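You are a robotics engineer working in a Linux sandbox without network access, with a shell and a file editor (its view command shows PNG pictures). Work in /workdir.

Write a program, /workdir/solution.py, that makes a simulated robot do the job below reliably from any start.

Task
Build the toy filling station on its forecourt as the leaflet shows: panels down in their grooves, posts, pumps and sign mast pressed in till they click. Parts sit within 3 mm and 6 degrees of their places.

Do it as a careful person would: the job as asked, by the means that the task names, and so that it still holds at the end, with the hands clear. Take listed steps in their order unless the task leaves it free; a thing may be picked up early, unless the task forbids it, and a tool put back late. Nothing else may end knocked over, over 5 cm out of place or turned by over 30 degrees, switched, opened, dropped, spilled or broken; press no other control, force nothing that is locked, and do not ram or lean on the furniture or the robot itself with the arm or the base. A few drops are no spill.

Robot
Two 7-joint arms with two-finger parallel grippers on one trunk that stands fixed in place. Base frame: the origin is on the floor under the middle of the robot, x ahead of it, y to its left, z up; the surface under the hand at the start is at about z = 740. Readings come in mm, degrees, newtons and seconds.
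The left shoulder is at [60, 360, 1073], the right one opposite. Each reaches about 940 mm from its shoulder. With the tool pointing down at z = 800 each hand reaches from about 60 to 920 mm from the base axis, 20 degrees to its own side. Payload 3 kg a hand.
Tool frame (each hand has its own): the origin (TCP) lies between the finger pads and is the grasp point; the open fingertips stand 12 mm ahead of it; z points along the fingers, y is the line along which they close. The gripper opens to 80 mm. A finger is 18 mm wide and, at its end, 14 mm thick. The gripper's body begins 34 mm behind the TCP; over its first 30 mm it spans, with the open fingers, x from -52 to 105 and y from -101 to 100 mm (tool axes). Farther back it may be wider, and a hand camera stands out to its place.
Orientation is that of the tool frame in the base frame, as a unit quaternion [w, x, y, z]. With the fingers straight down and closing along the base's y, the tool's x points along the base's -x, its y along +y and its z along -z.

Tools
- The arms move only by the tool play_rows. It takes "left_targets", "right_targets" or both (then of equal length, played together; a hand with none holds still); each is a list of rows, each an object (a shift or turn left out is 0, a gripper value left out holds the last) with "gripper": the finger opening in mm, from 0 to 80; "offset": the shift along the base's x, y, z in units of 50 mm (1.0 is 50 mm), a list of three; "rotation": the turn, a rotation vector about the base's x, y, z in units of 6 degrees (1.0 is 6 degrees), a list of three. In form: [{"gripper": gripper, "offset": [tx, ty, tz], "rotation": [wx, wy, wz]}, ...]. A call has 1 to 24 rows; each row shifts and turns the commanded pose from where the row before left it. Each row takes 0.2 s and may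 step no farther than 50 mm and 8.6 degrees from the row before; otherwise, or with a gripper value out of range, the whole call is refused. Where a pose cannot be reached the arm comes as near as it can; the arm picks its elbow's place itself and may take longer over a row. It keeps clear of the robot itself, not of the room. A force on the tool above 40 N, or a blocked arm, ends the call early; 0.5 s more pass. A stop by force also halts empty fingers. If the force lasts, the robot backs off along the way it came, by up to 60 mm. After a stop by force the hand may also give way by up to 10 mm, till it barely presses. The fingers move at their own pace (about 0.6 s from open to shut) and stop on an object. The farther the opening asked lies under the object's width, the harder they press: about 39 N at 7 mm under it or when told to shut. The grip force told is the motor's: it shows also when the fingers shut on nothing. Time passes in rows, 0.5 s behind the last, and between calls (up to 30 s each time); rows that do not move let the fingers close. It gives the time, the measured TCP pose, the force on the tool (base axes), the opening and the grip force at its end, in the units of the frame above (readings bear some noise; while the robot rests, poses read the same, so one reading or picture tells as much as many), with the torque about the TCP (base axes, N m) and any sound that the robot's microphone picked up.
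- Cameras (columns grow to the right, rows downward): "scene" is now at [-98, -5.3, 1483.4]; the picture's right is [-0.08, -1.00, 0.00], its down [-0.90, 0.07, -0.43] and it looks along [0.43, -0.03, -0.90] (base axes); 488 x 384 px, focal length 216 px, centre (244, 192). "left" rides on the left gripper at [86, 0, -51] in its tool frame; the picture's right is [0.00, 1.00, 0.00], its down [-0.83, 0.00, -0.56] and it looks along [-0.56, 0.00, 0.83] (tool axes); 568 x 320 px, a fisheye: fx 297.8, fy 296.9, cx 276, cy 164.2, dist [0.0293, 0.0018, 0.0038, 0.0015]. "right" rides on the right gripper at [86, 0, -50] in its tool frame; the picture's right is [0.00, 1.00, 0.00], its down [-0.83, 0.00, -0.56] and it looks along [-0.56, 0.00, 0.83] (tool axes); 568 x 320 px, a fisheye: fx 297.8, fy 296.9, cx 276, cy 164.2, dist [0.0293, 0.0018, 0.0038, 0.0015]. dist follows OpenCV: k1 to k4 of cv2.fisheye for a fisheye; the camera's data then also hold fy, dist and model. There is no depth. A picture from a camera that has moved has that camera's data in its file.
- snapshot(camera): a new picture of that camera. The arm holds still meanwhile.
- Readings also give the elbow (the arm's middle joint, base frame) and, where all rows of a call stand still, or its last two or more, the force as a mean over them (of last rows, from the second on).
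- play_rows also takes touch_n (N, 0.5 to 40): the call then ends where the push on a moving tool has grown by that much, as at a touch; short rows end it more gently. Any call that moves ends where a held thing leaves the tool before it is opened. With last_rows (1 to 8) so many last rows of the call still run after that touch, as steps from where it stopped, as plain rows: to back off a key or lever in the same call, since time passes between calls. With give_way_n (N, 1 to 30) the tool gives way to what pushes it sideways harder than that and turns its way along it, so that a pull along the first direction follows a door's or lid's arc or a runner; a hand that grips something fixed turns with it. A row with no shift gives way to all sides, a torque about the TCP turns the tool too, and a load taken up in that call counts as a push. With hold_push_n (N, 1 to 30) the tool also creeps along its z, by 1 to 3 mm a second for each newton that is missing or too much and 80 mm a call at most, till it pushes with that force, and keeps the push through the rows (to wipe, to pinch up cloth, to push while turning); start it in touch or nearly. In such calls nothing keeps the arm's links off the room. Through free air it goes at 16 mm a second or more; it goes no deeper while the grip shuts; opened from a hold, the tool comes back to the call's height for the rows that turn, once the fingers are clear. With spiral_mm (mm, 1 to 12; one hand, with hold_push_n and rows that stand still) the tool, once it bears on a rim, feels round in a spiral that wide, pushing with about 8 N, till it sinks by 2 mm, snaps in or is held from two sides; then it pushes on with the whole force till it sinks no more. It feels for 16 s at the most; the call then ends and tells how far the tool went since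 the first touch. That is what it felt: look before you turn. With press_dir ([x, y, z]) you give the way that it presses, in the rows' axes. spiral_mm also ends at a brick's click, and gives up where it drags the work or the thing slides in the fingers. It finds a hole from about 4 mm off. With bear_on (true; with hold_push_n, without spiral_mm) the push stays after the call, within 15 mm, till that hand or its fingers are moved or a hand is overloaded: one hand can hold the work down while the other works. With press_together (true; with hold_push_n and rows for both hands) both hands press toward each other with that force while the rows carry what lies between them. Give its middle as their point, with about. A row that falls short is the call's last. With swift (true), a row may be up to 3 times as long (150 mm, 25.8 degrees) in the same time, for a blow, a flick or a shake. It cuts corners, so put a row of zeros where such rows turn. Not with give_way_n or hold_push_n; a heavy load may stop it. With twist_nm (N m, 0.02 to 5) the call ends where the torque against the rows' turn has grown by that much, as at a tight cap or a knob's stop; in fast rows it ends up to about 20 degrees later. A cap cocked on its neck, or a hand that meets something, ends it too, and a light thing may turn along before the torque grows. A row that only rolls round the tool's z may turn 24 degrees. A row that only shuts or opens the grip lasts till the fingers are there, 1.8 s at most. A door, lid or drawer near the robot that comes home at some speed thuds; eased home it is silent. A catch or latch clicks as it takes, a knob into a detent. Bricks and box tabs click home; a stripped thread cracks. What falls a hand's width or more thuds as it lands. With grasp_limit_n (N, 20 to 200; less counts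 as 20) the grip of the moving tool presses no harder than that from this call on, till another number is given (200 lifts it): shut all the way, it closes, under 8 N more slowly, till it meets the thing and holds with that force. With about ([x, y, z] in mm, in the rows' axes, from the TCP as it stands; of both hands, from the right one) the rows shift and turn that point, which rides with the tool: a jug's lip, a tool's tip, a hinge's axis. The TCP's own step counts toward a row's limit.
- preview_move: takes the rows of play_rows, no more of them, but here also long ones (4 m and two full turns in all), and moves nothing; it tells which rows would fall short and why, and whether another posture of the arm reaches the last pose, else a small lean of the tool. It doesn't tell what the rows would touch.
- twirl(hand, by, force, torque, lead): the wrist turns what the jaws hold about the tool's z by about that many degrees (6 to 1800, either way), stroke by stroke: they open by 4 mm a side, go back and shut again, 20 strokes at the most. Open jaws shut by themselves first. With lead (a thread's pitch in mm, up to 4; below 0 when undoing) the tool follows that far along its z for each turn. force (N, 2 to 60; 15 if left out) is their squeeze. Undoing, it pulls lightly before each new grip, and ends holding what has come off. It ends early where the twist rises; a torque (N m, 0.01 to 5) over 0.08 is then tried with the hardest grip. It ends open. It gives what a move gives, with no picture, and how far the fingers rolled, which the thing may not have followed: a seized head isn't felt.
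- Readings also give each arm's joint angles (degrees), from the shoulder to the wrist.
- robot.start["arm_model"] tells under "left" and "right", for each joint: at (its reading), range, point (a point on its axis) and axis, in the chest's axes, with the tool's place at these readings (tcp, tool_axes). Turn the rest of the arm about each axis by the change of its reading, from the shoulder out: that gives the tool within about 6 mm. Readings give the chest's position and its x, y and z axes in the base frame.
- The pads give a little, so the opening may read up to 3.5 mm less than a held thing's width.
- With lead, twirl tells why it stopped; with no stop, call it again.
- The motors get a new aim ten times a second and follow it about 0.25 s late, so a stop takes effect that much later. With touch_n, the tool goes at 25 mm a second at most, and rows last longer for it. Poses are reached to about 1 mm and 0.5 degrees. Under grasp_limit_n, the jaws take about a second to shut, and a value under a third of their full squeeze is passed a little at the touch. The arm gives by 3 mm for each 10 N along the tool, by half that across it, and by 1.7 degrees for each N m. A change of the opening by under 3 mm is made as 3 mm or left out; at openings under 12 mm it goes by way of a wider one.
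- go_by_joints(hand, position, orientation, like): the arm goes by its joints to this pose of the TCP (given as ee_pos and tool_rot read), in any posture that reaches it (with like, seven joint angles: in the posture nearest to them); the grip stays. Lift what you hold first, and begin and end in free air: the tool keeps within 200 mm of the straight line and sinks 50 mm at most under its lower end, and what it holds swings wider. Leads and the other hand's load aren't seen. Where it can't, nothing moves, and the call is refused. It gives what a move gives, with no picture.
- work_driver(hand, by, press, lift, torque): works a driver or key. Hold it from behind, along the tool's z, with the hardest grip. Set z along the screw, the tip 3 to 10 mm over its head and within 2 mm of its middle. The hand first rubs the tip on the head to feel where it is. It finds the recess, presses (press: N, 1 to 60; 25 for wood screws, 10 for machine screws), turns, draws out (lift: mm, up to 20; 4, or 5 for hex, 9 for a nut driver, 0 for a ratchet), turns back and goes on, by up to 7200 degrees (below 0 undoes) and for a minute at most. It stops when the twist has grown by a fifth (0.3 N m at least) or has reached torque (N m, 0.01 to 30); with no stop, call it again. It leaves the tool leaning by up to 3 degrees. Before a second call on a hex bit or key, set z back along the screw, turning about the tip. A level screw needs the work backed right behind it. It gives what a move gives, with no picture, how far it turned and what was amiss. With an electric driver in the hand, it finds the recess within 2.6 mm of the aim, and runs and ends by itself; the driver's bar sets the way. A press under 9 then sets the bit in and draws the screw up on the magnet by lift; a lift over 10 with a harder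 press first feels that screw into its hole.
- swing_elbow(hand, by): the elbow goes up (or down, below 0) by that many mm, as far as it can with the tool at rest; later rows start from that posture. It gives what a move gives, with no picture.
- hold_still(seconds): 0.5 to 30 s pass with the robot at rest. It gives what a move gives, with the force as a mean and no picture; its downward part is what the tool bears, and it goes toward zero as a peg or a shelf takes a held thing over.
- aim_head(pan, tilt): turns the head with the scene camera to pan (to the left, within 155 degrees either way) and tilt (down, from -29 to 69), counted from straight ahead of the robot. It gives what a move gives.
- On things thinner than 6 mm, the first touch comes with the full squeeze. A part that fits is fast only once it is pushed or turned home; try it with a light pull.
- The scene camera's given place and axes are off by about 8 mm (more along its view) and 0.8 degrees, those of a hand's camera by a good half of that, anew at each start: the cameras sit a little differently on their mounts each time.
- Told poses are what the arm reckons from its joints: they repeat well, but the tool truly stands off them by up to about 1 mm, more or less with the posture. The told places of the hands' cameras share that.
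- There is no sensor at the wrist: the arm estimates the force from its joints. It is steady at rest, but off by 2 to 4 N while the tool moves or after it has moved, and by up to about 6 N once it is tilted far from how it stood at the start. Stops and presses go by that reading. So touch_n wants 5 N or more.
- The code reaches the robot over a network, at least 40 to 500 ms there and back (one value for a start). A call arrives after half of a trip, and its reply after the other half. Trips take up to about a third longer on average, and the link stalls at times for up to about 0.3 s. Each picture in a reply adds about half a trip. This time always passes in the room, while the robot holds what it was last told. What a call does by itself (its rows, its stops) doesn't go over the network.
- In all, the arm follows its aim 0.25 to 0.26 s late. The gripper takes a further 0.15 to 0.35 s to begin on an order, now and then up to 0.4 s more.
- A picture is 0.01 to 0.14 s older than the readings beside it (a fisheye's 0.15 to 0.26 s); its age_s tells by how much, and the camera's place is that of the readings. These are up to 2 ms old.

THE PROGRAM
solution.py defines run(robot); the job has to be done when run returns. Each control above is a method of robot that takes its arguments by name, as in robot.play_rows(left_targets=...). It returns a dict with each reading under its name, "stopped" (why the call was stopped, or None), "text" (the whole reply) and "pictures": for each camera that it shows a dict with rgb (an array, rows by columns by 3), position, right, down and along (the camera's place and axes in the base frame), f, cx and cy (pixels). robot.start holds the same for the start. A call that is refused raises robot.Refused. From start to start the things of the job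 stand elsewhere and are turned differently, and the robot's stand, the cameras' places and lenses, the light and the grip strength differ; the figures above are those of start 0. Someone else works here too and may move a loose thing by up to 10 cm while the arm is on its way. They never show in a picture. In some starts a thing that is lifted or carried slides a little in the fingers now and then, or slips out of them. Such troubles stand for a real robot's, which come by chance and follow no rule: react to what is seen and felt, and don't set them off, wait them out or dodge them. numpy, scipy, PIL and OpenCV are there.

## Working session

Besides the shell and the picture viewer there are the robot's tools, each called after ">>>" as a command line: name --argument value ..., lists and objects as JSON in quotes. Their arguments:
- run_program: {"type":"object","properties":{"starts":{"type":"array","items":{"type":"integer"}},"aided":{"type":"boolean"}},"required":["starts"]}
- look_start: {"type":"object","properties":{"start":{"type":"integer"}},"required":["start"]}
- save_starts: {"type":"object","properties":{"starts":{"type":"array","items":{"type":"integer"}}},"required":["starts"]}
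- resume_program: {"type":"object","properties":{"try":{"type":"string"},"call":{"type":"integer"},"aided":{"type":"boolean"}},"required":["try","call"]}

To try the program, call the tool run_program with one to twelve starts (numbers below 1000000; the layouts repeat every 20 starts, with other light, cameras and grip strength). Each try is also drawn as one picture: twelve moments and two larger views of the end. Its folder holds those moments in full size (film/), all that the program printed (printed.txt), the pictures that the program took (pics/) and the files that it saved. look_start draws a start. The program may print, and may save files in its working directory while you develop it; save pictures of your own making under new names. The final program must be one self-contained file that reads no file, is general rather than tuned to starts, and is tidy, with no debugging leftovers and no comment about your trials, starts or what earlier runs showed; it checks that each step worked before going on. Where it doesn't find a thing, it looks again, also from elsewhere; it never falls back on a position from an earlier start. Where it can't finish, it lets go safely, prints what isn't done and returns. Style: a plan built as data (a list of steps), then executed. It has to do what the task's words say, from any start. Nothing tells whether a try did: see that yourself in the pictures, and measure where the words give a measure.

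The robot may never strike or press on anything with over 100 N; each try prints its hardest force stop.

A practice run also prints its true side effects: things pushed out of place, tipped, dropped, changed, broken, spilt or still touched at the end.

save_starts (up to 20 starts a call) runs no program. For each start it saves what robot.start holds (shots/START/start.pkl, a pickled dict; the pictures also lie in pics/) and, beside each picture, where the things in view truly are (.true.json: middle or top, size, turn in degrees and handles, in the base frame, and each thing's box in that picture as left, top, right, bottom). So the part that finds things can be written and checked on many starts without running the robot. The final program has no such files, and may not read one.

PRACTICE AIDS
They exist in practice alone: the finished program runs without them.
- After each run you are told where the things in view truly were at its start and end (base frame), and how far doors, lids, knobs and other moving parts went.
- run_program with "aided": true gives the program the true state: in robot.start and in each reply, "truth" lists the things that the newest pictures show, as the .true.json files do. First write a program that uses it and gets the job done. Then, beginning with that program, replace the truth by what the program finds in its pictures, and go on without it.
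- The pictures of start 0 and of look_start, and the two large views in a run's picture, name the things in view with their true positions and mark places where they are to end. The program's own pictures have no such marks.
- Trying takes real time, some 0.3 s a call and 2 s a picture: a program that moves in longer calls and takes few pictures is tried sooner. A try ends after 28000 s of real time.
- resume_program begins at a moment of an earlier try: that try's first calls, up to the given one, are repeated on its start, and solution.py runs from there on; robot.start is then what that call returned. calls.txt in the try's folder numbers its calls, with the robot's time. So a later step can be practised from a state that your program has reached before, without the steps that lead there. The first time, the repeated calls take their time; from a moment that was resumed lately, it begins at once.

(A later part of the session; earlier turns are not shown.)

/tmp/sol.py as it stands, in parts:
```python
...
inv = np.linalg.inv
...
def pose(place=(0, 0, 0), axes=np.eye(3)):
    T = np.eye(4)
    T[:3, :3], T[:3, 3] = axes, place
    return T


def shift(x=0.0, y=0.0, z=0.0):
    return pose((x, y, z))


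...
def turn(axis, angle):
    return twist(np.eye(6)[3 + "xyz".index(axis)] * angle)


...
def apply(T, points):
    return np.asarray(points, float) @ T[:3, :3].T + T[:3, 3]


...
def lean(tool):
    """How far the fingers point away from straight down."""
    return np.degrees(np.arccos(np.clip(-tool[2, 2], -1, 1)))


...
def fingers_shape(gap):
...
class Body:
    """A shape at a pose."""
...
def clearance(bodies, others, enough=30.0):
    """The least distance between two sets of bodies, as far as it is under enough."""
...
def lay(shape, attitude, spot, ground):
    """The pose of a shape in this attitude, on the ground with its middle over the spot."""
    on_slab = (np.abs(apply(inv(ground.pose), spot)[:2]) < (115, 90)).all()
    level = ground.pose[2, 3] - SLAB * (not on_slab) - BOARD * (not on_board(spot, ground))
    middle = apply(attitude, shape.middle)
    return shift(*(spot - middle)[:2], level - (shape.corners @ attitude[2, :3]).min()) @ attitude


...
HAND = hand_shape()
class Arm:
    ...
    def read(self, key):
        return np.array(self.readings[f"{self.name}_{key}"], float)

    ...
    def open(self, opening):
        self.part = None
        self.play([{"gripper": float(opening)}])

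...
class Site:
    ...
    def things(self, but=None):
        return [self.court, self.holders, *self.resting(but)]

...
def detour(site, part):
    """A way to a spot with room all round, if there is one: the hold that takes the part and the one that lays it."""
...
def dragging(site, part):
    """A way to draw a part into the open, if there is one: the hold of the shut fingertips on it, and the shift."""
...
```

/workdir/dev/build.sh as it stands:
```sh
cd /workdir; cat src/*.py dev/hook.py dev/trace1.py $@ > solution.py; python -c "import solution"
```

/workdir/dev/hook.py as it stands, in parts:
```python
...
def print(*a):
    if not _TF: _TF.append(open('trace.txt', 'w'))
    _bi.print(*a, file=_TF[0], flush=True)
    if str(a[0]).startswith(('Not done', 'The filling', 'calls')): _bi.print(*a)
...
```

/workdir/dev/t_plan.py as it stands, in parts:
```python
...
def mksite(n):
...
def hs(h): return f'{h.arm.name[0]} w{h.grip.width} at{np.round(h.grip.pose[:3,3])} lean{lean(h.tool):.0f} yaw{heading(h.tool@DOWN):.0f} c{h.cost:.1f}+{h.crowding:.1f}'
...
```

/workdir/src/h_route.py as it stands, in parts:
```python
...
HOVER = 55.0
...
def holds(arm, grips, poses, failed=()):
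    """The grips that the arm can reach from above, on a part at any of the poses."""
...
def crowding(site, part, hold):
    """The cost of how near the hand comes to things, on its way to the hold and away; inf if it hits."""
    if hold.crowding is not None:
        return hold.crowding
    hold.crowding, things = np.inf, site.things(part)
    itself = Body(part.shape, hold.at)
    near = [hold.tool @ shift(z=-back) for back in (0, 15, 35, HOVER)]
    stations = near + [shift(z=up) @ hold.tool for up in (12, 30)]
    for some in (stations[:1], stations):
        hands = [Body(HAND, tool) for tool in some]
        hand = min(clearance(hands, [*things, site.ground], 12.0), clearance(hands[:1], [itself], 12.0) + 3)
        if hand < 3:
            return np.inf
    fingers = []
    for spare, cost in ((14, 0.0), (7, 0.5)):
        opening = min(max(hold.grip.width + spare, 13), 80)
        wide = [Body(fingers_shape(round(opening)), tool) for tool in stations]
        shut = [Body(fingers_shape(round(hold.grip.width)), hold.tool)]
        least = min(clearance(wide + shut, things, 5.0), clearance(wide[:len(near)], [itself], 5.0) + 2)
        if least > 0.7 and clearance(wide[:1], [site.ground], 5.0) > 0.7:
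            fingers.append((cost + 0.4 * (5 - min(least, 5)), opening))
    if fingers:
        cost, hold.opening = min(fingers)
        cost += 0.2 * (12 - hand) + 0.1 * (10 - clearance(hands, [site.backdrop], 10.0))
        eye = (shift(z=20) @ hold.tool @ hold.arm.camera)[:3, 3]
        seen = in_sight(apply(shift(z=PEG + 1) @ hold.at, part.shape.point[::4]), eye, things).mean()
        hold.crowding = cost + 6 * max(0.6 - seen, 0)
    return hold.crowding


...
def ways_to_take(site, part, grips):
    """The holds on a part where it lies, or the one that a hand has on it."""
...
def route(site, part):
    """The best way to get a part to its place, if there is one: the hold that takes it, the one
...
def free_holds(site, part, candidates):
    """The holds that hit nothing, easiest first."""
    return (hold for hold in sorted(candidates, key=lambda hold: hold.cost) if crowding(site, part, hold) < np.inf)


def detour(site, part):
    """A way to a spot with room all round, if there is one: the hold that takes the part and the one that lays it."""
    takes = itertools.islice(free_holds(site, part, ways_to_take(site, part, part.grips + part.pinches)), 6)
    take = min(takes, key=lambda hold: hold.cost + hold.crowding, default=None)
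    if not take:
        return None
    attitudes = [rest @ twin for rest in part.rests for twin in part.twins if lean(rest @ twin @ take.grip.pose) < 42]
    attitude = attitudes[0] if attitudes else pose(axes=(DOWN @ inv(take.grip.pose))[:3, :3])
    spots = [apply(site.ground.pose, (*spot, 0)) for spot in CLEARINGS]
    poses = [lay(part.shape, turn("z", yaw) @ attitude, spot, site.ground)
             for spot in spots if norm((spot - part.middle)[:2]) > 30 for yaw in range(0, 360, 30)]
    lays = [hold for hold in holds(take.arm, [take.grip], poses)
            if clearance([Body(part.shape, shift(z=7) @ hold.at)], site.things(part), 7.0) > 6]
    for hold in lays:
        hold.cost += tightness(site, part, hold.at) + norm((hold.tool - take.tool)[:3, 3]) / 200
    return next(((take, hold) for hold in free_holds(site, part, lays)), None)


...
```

```bash
cd /workdir && python - <<'EOF'
import re
s=open('src/h_route.py').read()
s=s.replace("for back in (0, 15, 35, HOVER)]","for back in (0.5, 15, 35, HOVER)]")
s=s.replace("shut = [Body(fingers_shape(round(hold.grip.width)), hold.tool)]","shut = [Body(fingers_shape(round(hold.grip.width)), near[0])]")
open('src/h_route.py','w').write(s)
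EOF
cat > dev/t_panel.py <<'EOF'
import sys; A=sys.argv[1:]; sys.argv=sys.argv[:1]
__name__='x'; exec(open('/workdir/dev/t_plan.py').read())
site=mksite(0); i=4; print(site.court.pose[:3,3],[(q.name,np.round(apply(inv(site.court.pose),q.middle))) for q in site.parts[7:]])
for q in site.parts[:i]: q.pose=site.court.pose@q.place; q.placed=True
p=site.parts[i]
for dz in (0,):
  for spot in [(-20,-138),(40,-45),(160,20)]:
    for yaw in (0,45,90,180):
        p.pose=shift(z=dz)@lay(p.shape,turn('z',yaw)@p.rests[0],apply(site.ground.pose,(*spot,0)),site.ground)
        t=time.time(); w=route(site,p)
        print(dz,spot,yaw,'route' if w else 'none', (hs(w[0])+' -> '+hs(w[1])) if w else '', round(time.time()-t),flush=True)
        if not w:
            T=[h for h in ways_to_take(site,p,p.grips) if h.grip.width>10 and lean(h.tool)<1]
            for h in T:
                c=crowding(site,p,h); print('    ',hs(h), 'hand',[ (getattr(t,'name','court'),round(clearance([Body(HAND,h.tool)],[t]),1)) for t in site.things(p) if clearance([Body(HAND,h.tool)],[t])<5], 'fing',[ (getattr(t,'name','court'),round(clearance([Body(fingers_shape(70),h.tool)],[t]),1)) for t in site.things(p)+[site.ground] if clearance([Body(fingers_shape(70),h.tool)],[t])<3])
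EOF
timeout 500 python dev/t_panel.py
```

```text
[455. -10. 762.] [('roof', array([399.,  30.,   0.])), ('sign mast', array([185.,  34.,  -7.])), ('red pump', array([180.,  78.,  -0.])), ('green pump', array([ 172., -122.,   -4.])), ('ramp', array([ -18., -151.,   -4.]))]
0 (-20, -138) 0 none  1
     l w62.8 at[  0. -10.  18.] lean0 yaw-90 c1.2+inf hand [] fing [('court', np.float64(-2.0)), ('ramp', np.float64(0.8)), ('court', np.float64(0.5))]
     l w62.8 at[  0. -10.  18.] lean0 yaw90 c2.0+inf hand [] fing [('court', np.float64(-2.0)), ('ramp', np.float64(0.8)), ('court', np.float64(0.5))]
     r w62.8 at[  0. -10.  18.] lean0 yaw-90 c2.1+inf hand [] fing [('court', np.float64(-2.0)), ('ramp', np.float64(0.8)), ('court', np.float64(0.5))]
     r w62.8 at[  0. -10.  18.] lean0 yaw90 c1.2+inf hand [] fing [('court', np.float64(-2.0)), ('ramp', np.float64(0.8)), ('court', np.float64(0.5))]
0 (-20, -138) 45 none  1
     l w62.8 at[  0. -10.  18.] lean0 yaw-45 c1.2+inf hand [] fing [('court', np.float64(-5.3)), ('ramp', np.float64(-2.1)), ('court', np.float64(0.5))]
     l w62.8 at[  0. -10.  18.] lean0 yaw135 c1.3+inf hand [] fing [('court', np.float64(-5.3)), ('ramp', np.float64(-2.1)), ('court', np.float64(0.5))]
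     r w62.8 at[  0. -10.  18.] lean0 yaw-45 c1.5+inf hand [] fing [('court', np.float64(-5.3)), ('ramp', np.float64(-2.1)), ('court', np.float64(0.5))]
     r w62.8 at[  0. -10.  18.] lean0 yaw135 c1.2+inf hand [] fing [('court', np.float64(-5.3)), ('ramp', np.float64(-2.1)), ('court', np.float64(0.5))]
0 (-20, -138) 90 none  1
     l w62.8 at[  0. -10.  18.] lean0 yaw-0 c1.2+inf hand [] fing [('ramp', np.float64(2.7)), ('court', np.float64(0.5))]
     l w62.8 at[  0. -10.  18.] lean0 yaw180 c1.2+inf hand [] fing [('ramp', np.float64(2.7)), ('court', np.float64(0.5))]
     r w62.8 at[  0. -10.  18.] lean0 yaw-0 c1.3+inf hand [] fing [('ramp', np.float64(2.7)), ('court', np.float64(0.5))]
     r w62.8 at[  0. -10.  18.] lean0 yaw180 c1.3+inf hand [] fing [('ramp', np.float64(2.7)), ('court', np.float64(0.5))]
0 (-20, -138) 180 none  1
     l w62.8 at[  0. -10.  18.] lean0 yaw90 c2.3+inf hand [] fing [('court', np.float64(-2.0)), ('ramp', np.float64(-1.9)), ('court', np.float64(0.5))]
     l w62.8 at[  0. -10.  18.] lean0 yaw-90 c1.3+inf hand [] fing [('court', np.float64(-2.0)), ('ramp', np.float64(-1.9)), ('court', np.float64(0.5))]
     r w62.8 at[  0. -10.  18.] lean0 yaw90 c1.3+inf hand [] fing [('court', np.float64(-2.0)), ('ramp', np.float64(-1.9)), ('court', np.float64(0.5))]
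     r w62.8 at[  0. -10.  18.] lean0 yaw-90 c2.1+inf hand [] fing [('court', np.float64(-2.0)), ('ramp', np.float64(-1.9)), ('court', np.float64(0.5))]
0 (40, -45) 0 route r w62.8 at[  0. -10.  18.] lean0 yaw90 c1.1+1.6 -> l w4.0 at[ 0.  0. 60.] lean10 yaw-90 c0.3+0.1 3
0 (40, -45) 45 none  1
     l w62.8 at[  0. -10.  18.] lean0 yaw-45 c1.5+inf hand [('post 4', np.float64(-6.3))] fing [('court', np.float64(0.5))]
     l w62.8 at[  0. -10.  18.] lean0 yaw135 c1.6+inf hand [('post 4', np.float64(-6.3))] fing [('court', np.float64(0.5))]
     r w62.8 at[  0. -10.  18.] lean0 yaw-45 c1.2+inf hand [('post 4', np.float64(-6.3))] fing [('court', np.float64(0.5))]
     r w62.8 at[  0. -10.  18.] lean0 yaw135 c1.1+inf hand [('post 4', np.float64(-6.3))] fing [('court', np.float64(0.5))]
0 (40, -45) 90 none  1
     l w62.8 at[  0. -10.  18.] lean0 yaw-0 c1.5+inf hand [('post 4', np.float64(-4.1))] fing [('court', np.float64(0.5))]
     l w62.8 at[  0. -10.  18.] lean0 yaw180 c1.4+inf hand [('post 4', np.float64(-4.1))] fing [('court', np.float64(0.5))]
     r w62.8 at[  0. -10.  18.] lean0 yaw-0 c1.1+inf hand [('post 4', np.float64(-4.1))] fing [('court', np.float64(0.5))]
     r w62.8 at[  0. -10.  18.] lean0 yaw180 c1.1+inf hand [('post 4', np.float64(-4.1))] fing [('court', np.float64(0.5))]
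0 (40, -45) 180 route l w62.8 at[  0. -10.  18.] lean0 yaw-90 c1.3+1.6 -> r w4.0 at[ 0.  0. 60.] lean10 yaw90 c0.7+0.1 3
0 (160, 20) 0 none  1
     l w62.8 at[  0. -10.  18.] lean0 yaw-90 c3.1+inf hand [] fing [('red pump', np.float64(-5.3)), ('court', np.float64(0.5))]
     l w62.8 at[  0. -10.  18.] lean0 yaw90 c4.6+inf hand [] fing [('red pump', np.float64(-5.3)), ('court', np.float64(0.5))]
     r w62.8 at[  0. -10.  18.] lean0 yaw-90 c2.1+inf hand [] fing [('red pump', np.float64(-5.3)), ('court', np.float64(0.5))]
     r w62.8 at[  0. -10.  18.] lean0 yaw90 c1.1+inf hand [] fing [('red pump', np.float64(-5.3)), ('court', np.float64(0.5))]
0 (160, 20) 45 none  1
     l w62.8 at[  0. -10.  18.] lean0 yaw-45 c3.1+inf hand [] fing [('red pump', np.float64(-1.0)), ('court', np.float64(0.5))]
     l w62.8 at[  0. -10.  18.] lean0 yaw135 c3.1+inf hand [] fing [('red pump', np.float64(-1.0)), ('court', np.float64(0.5))]
     r w62.8 at[  0. -10.  18.] lean0 yaw-45 c1.2+inf hand [] fing [('red pump', np.float64(-1.0)), ('court', np.float64(0.5))]
     r w62.8 at[  0. -10.  18.] lean0 yaw135 c1.1+inf hand [] fing [('red pump', np.float64(-1.0)), ('court', np.float64(0.5))]
0 (160, 20) 90 none  1
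     l w62.8 at[  0. -10.  18.] lean0 yaw-0 c2.9+inf hand [] fing [('court', np.float64(-4.9)), ('sign mast', np.float64(-5.9)), ('court', np.float64(0.5))]
     l w62.8 at[  0. -10.  18.] lean0 yaw180 c2.9+inf hand [] fing [('court', np.float64(-4.9)), ('sign mast', np.float64(-5.9)), ('court', np.float64(0.5))]
     r w62.8 at[  0. -10.  18.] lean0 yaw-0 c1.1+inf hand [] fing [('court', np.float64(-4.9)), ('sign mast', np.float64(-5.9)), ('court', np.float64(0.5))]
     r w62.8 at[  0. -10.  18.] lean0 yaw180 c1.1+inf hand [] fing [('court', np.float64(-4.9)), ('sign mast', np.float64(-5.9)), ('court', np.float64(0.5))]
0 (160, 20) 180 none  1
     l w62.8 at[  0. -10.  18.] lean0 yaw90 c4.1+inf hand [] fing [('red pump', np.float64(-4.4)), ('court', np.float64(0.5))]
     l w62.8 at[  0. -10.  18.] lean0 yaw-90 c2.6+inf hand [] fing [('red pump', np.float64(-4.4)), ('court', np.float64(0.5))]
     r w62.8 at[  0. -10.  18.] lean0 yaw90 c1.1+inf hand [] fing [('red pump', np.float64(-4.4)), ('court', np.float64(0.5))]
     r w62.8 at[  0. -10.  18.] lean0 yaw-90 c2.2+inf hand [] fing [('red pump', np.float64(-4.4)), ('court', np.float64(0.5))]
```

```bash
cd /workdir && (timeout 560 python dev/t_land.py 1 22 4 7 > /tmp/l1.txt & timeout 560 python dev/t_land.py 2 22 7 12 > /tmp/l2.txt 2>&1; wait); cat /tmp/l1.txt; tail -25 /tmp/l2.txt
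```

```text
9 blue window [-214.  -23.    5.] 118 drag10 route 7
12 blue window [-311.   39.    4.] 91 route 2
6 blue window [-238.   -4.  -12.] 163 drag10 STUCK 7
7 blue window [-298.   49.  -12.] 94 route 1
5 blue window [-205.   49.    4.] 100 route 3
19 blue window [-273.   32.    4.] 44 route 2
7 blue window [-345.  -48.    4.] 51 route 3
4 blue window [-301.   38.    4.] 122 route 2
10 red door [-231.   39.    4.] 115 route 2
15 red door [-191.  -34.    4.] 109 route 1
1 yellow wall [-101.  105.    2.] 136 STUCK 2
12 yellow wall [-53.  70.   2.] 167 STUCK 3
9 blue window [-168.  -26.    5.] 88 detour route 4
17 yellow wall [-27.  97.   2.] 23 drag80 route 8
3 yellow wall [-188.   50.    4.] 69 drag140 route 5
11 blue window [-307.  -45.    4.] 94 detour route 6
2 blue window [-237.   56.    4.] 81 route 2
3 blue window [-179.   76.  -12.] 71 drag10 STUCK 9
1 yellow wall [-219.   64.    4.] 26 drag100 detour detour detour detour 16
15 yellow wall [-182.   52.  -12.] 135 drag10 detour detour route 11
9 blue window [-177.   42.    4.] 31 drag150 route 6
14 blue window [-287.  -37.    4.] 102 route 2
16 sign mast [304. -48.   2.] 113 route 11
12 ramp [ -11. -159.   -4.] 20 route 2
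4 green pump [109.  11.  10.] 54 route 10
13 ramp [177. -80.  -4.] 168 route 2
7 sign mast [203. 104.   4.] 125 route 10
17 ramp [ -23. -146.   -4.] 153 route 2
11 green pump [  97. -155.   -4.] 38 route 12
17 red pump [58. 42. 10.] 52 drag160 route 21
11 red pump [170. -92.  -4.] 130 route 14
17 red pump [85.  5. 10.] 179 detour route 23
12 sign mast [135. -54.   7.] 78 route 12
0 red pump [192.  53.  -4.] 171 route 10
15 green pump [212.   7.  -4.] 62 route 8
15 green pump [259. -17.  -4.] 7 route 6
1 sign mast [ 89. -39.   7.] 43 route 13
8 ramp [ 89. -59.  10.] 27 route 2
10 red pump [ 185. -123.   -4.] 107 route 13
12 ramp [  72. -132.   -4.] 21 route 2
8 sign mast [ 32. -78.   7.] 140 route 11
15 red pump [ 275. -194.  -12.] 53 detour route 17
8 green pump [118.  34.  10.] 103 detour route 15
9 ramp [239. -65.   7.] 75 route 2
```

```bash
cd /workdir && cat > dev/t_panel.py <<'EOF'
import sys; A=sys.argv[1:]; sys.argv=sys.argv[:1]
__name__='x'; exec(open('/workdir/dev/t_plan.py').read())
site=mksite(1); i=4; print(site.court.pose[:3,3],[(q.name,np.round(apply(inv(site.court.pose),q.middle))) for q in site.parts[7:]])
for q in site.parts[:i]: q.pose=site.court.pose@q.place; q.placed=True
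p=site.parts[i]
p.pose=shift(z=16)@lay(p.shape,turn('z',26)@p.rests[0],apply(site.ground.pose,(-219,64,0)),site.ground)
w=dragging(site,p); print(w[1]); p.pose=shift(*w[1],)@shift(z=-16)@p.pose
for k in range(4):
    print('route',route(site,p))
    a,b=detour(site,p); print(hs(a),'->',hs(b),np.round(apply(inv(site.court.pose)@b.at,p.shape.middle)), np.round(b.at[:3,:3],2).tolist()); p.pose=b.at
    T=[h for h in ways_to_take(site,p,p.grips) if h.grip.width>10 and lean(h.tool)<1]
    for h in T:
        c=crowding(site,p,h); print('    ',hs(h), 'hand',[ (getattr(t,'name','court'),round(clearance([Body(HAND,h.tool)],[t]),1)) for t in site.things(p) if clearance([Body(HAND,h.tool)],[t])<5], 'fing',[ (getattr(t,'name','court'),round(clearance([Body(fingers_shape(70),h.tool)],[t]),1)) for t in site.things(p)+[site.ground] if clearance([Body(fingers_shape(70),h.tool)],[t])<3])
EOF
timeout 500 python dev/t_panel.py
```

```text
[705.  40. 762.] [('roof', array([ 385., -114.,    0.])), ('sign mast', array([149., -37.,  -7.])), ('red pump', array([293., -40.,  -4.])), ('green pump', array([176.,  80.,  -4.])), ('ramp', array([229.,  -1.,  -4.]))]
[86.60254038 50.          0.        ]
route None
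l w68.8 at[-22. -10.  34.] lean0 yaw26 c1.4+0.0 -> l w68.8 at[-22. -10.  34.] lean0 yaw180 c3.8+1.2 [  -0. -138.  -12.] [[-1.0, -0.0, -0.0], [0.0, -0.0, -1.0], [0.0, -1.0, 0.0]]
     l w62.8 at[  0. -10.  18.] lean0 yaw90 c2.5+inf hand [] fing [('court', np.float64(-2.0)), ('court', np.float64(0.5))]
     l w62.8 at[  0. -10.  18.] lean0 yaw-90 c1.1+inf hand [] fing [('court', np.float64(-2.0)), ('court', np.float64(0.5))]
     r w62.8 at[  0. -10.  18.] lean0 yaw90 c1.5+inf hand [] fing [('court', np.float64(-2.0)), ('court', np.float64(0.5))]
     r w62.8 at[  0. -10.  18.] lean0 yaw-90 c4.2+inf hand [] fing [('court', np.float64(-2.0)), ('court', np.float64(0.5))]
route None
l w68.8 at[ 22. -10.  34.] lean0 yaw-0 c0.6+0.0 -> l w68.8 at[ 22. -10.  34.] lean0 yaw-0 c3.1+0.0 [ -60. -138.  -12.] [[-1.0, -0.0, -0.0], [0.0, -0.0, -1.0], [0.0, -1.0, 0.0]]
     l w62.8 at[  0. -10.  18.] lean0 yaw90 c2.5+inf hand [] fing [('court', np.float64(-2.0)), ('court', np.float64(0.5))]
     l w62.8 at[  0. -10.  18.] lean0 yaw-90 c1.1+inf hand [] fing [('court', np.float64(-2.0)), ('court', np.float64(0.5))]
     r w62.8 at[  0. -10.  18.] lean0 yaw90 c2.1+inf hand [] fing [('court', np.float64(-2.0)), ('court', np.float64(0.5))]
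     r w62.8 at[  0. -10.  18.] lean0 yaw-90 c5.4+inf hand [] fing [('court', np.float64(-2.0)), ('court', np.float64(0.5))]
route None
l w68.8 at[ 22. -10.  34.] lean0 yaw-0 c0.6+0.0 -> l w68.8 at[ 22. -10.  34.] lean0 yaw-0 c2.3+0.0 [  -0. -138.  -12.] [[-1.0, -0.0, -0.0], [0.0, -0.0, -1.0], [0.0, -1.0, 0.0]]
     l w62.8 at[  0. -10.  18.] lean0 yaw90 c2.5+inf hand [] fing [('court', np.float64(-2.0)), ('court', np.float64(0.5))]
     l w62.8 at[  0. -10.  18.] lean0 yaw-90 c1.1+inf hand [] fing [('court', np.float64(-2.0)), ('court', np.float64(0.5))]
     r w62.8 at[  0. -10.  18.] lean0 yaw90 c1.5+inf hand [] fing [('court', np.float64(-2.0)), ('court', np.float64(0.5))]
     r w62.8 at[  0. -10.  18.] lean0 yaw-90 c4.2+inf hand [] fing [('court', np.float64(-2.0)), ('court', np.float64(0.5))]
route None
l w68.8 at[ 22. -10.  34.] lean0 yaw-0 c0.6+0.0 -> l w68.8 at[ 22. -10.  34.] lean0 yaw-0 c3.1+0.0 [ -60. -138.  -12.] [[-1.0, -0.0, -0.0], [0.0, -0.0, -1.0], [0.0, -1.0, 0.0]]
     l w62.8 at[  0. -10.  18.] lean0 yaw90 c2.5+inf hand [] fing [('court', np.float64(-2.0)), ('court', np.float64(0.5))]
     l w62.8 at[  0. -10.  18.] lean0 yaw-90 c1.1+inf hand [] fing [('court', np.float64(-2.0)), ('court', np.float64(0.5))]
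     r w62.8 at[  0. -10.  18.] lean0 yaw90 c2.1+inf hand [] fing [('court', np.float64(-2.0)), ('court', np.float64(0.5))]
     r w62.8 at[  0. -10.  18.] lean0 yaw-90 c5.4+inf hand [] fing [('court', np.float64(-2.0)), ('court', np.float64(0.5))]
```

```bash
cd /workdir && python - <<'EOF'
s=open('src/h_route.py').read()
s=s.replace("""    return next(((take, hold) for hold in free_holds(site, part, lays)), None)
""","""    for hold in itertools.islice(free_holds(site, part, lays), 12):
        if any(free_holds(site, part, [h for arm in site.arms for h in holds(arm, part.grips, [hold.at])])):
            return take, hold
    return None
""")
open('src/h_route.py','w').write(s)
EOF
(timeout 570 python dev/t_plan.py 7 0 1 2 3 4 5 6 7 8 9 > /tmp/p1.txt 2>&1 & timeout 570 python dev/t_plan.py 7 10 11 12 13 14 15 16 17 18 19 > /tmp/p2.txt 2>&1; wait); cat /tmp/p1.txt /tmp/p2.txt | grep -c -- '->'; cat /tmp/p1.txt /tmp/p2.txt | grep -E 'start|FAIL|DETOUR|NO VANT|Error|ramp' | cut -c1-190
```

```text
101
start 0 [455. -10.]
 ramp    2s r w63.6 at[27.  0. 14.] lean0 yaw5 c0.3+0.0 -> r w63.6 at[27.  0. 14.] lean0 yaw90 c0.4+0.1  | yaw-45 lean26 d288 ax0.6 c0.6
start 1 [705.  40.]
 ramp    2s r w63.6 at[27.  0. 14.] lean0 yaw8 c0.1+0.0 -> r w63.6 at[27.  0. 14.] lean0 yaw90 c0.1+0.1  | yaw-30 lean26 d288 ax0.8 c0.2
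start 2 [605.  40.]
 ramp    2s r w63.6 at[28.  0. 14.] lean10 yaw99 c0.6+0.0 -> r w63.6 at[28.  0. 14.] lean10 yaw-90 c0.5+0.0  | yaw-30 lean26 d288 ax0.8 c0.3
start 3 [505. -60.]
 ramp    2s r w63.6 at[28.  0. 14.] lean10 yaw-159 c3.5+0.0 -> r w63.6 at[28.  0. 14.] lean10 yaw90 c0.5+0.0  | yaw-30 lean26 d288 ax0.8 c0.3
start 4 [505. -10.]
 ramp    4s r w63.6 at[27.  0. 25.] lean0 yaw-83 c5.2+1.0 -> r w63.6 at[27.  0. 25.] lean0 yaw90 c1.2+0.0  | yaw-30 lean26 d318 ax0.8 c0.4
start 5 [505.  40.]
 ramp    2s r w63.6 at[27.  0. 14.] lean0 yaw-7 c0.1+0.0 -> r w63.6 at[27.  0. 14.] lean0 yaw90 c0.1+0.1  | yaw-90 lean26 d288 ax0.0 c0.2
start 6 [505. -60.]
 ramp    4s r w63.6 at[43.  0. 14.] lean0 yaw97 c0.7+2.2 -> r w63.6 at[43.  0. 14.] lean0 yaw-90 c1.5+0.0  | yaw-30 lean26 d288 ax0.8 c0.3
start 7 [455.  90.]
 ramp    2s r w63.6 at[27.  0. 14.] lean0 yaw121 c0.9+0.0 -> r w63.6 at[27.  0. 14.] lean0 yaw90 c0.1+0.1  | yaw-135 lean26 d288 ax0.6 c0.1
start 8 [605.  40.]
   green pump DETOUR r w27.9 at[ 0. -8. 27.] lean0 yaw-9 c0.1+0.0 -> r w27.9 at[ 0. -8. 27.] lean0 yaw90 c0.8+0.0 [  65. -138.    4.]
 ramp    2s r w63.6 at[27.  0. 14.] lean0 yaw36 c0.1+0.0 -> r w63.6 at[27.  0. 14.] lean0 yaw90 c0.1+0.1  | yaw-45 lean26 d288 ax0.6 c0.2
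start 9 [505.  90.]
 ramp    2s r w63.6 at[27.  0. 14.] lean0 yaw119 c0.1+0.0 -> r w63.6 at[27.  0. 14.] lean0 yaw90 c0.1+0.1  | yaw-90 lean26 d288 ax0.0 c0.2
start 10 [605.  40.]
 ramp    2s r w63.6 at[27.  0. 14.] lean0 yaw-156 c0.1+0.0 -> r w63.6 at[27.  0. 14.] lean0 yaw90 c0.1+0.1  | yaw-30 lean26 d288 ax0.8 c0.3
start 11 [605. -10.]
 ramp    2s r w63.6 at[27.  0. 14.] lean0 yaw-49 c0.1+0.0 -> r w63.6 at[27.  0. 14.] lean0 yaw90 c0.1+0.1  | yaw-45 lean26 d288 ax0.6 c0.2
start 12 [605.  40.]
 ramp    2s r w63.6 at[27.  0. 14.] lean0 yaw60 c0.2+0.0 -> r w63.6 at[27.  0. 14.] lean0 yaw90 c0.1+0.1  | yaw-45 lean26 d288 ax0.6 c0.2
start 13 [455. -10.]
 ramp    2s r w63.6 at[27.  0. 14.] lean0 yaw103 c3.1+0.0 -> r w63.6 at[27.  0. 14.] lean0 yaw90 c0.4+0.1  | yaw-45 lean26 d288 ax0.6 c0.6
start 14 [555.  40.]
 ramp    3s r w63.6 at[27.  0. 25.] lean0 yaw173 c1.2+1.5 -> r w63.6 at[27.  0. 25.] lean0 yaw90 c1.2+0.0  | yaw-30 lean26 d318 ax0.8 c0.5
start 15 [605.  40.]
 ramp    2s r w63.6 at[27.  0. 14.] lean0 yaw-157 c0.1+0.0 -> r w63.6 at[27.  0. 14.] lean0 yaw90 c0.1+0.1  | yaw-45 lean26 d288 ax0.6 c0.2
start 16 [605. -10.]
 ramp    2s r w63.6 at[27.  0. 14.] lean0 yaw-11 c0.1+0.0 -> r w63.6 at[27.  0. 14.] lean0 yaw90 c0.1+0.1  | yaw-45 lean26 d288 ax0.6 c0.2
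start 17 [455.  90.]
 ramp    2s r w63.6 at[27.  0. 14.] lean0 yaw154 c0.8+0.0 -> r w63.6 at[27.  0. 14.] lean0 yaw90 c0.1+0.1  | yaw-90 lean26 d288 ax0.0 c0.6
start 18 [455.  90.]
 ramp    1s r w63.6 at[28.  0. 14.] lean10 yaw71 c0.3+0.0 -> r w63.6 at[28.  0. 14.] lean10 yaw-90 c0.9+0.0  | yaw-120 lean26 d288 ax0.5 c0.1
start 19 [555.  40.]
 ramp    2s r w63.6 at[27.  0. 14.] lean0 yaw153 c0.4+0.0 -> r w63.6 at[27.  0. 14.] lean0 yaw90 c0.1+0.1  | yaw-45 lean26 d288 ax0.6 c0.5
```

```bash
cd /workdir && sh dev/build.sh && python -c "import ast;ast.parse(open('solution.py').read())" && grep -c FORCED solution.py
```

```text
0
```

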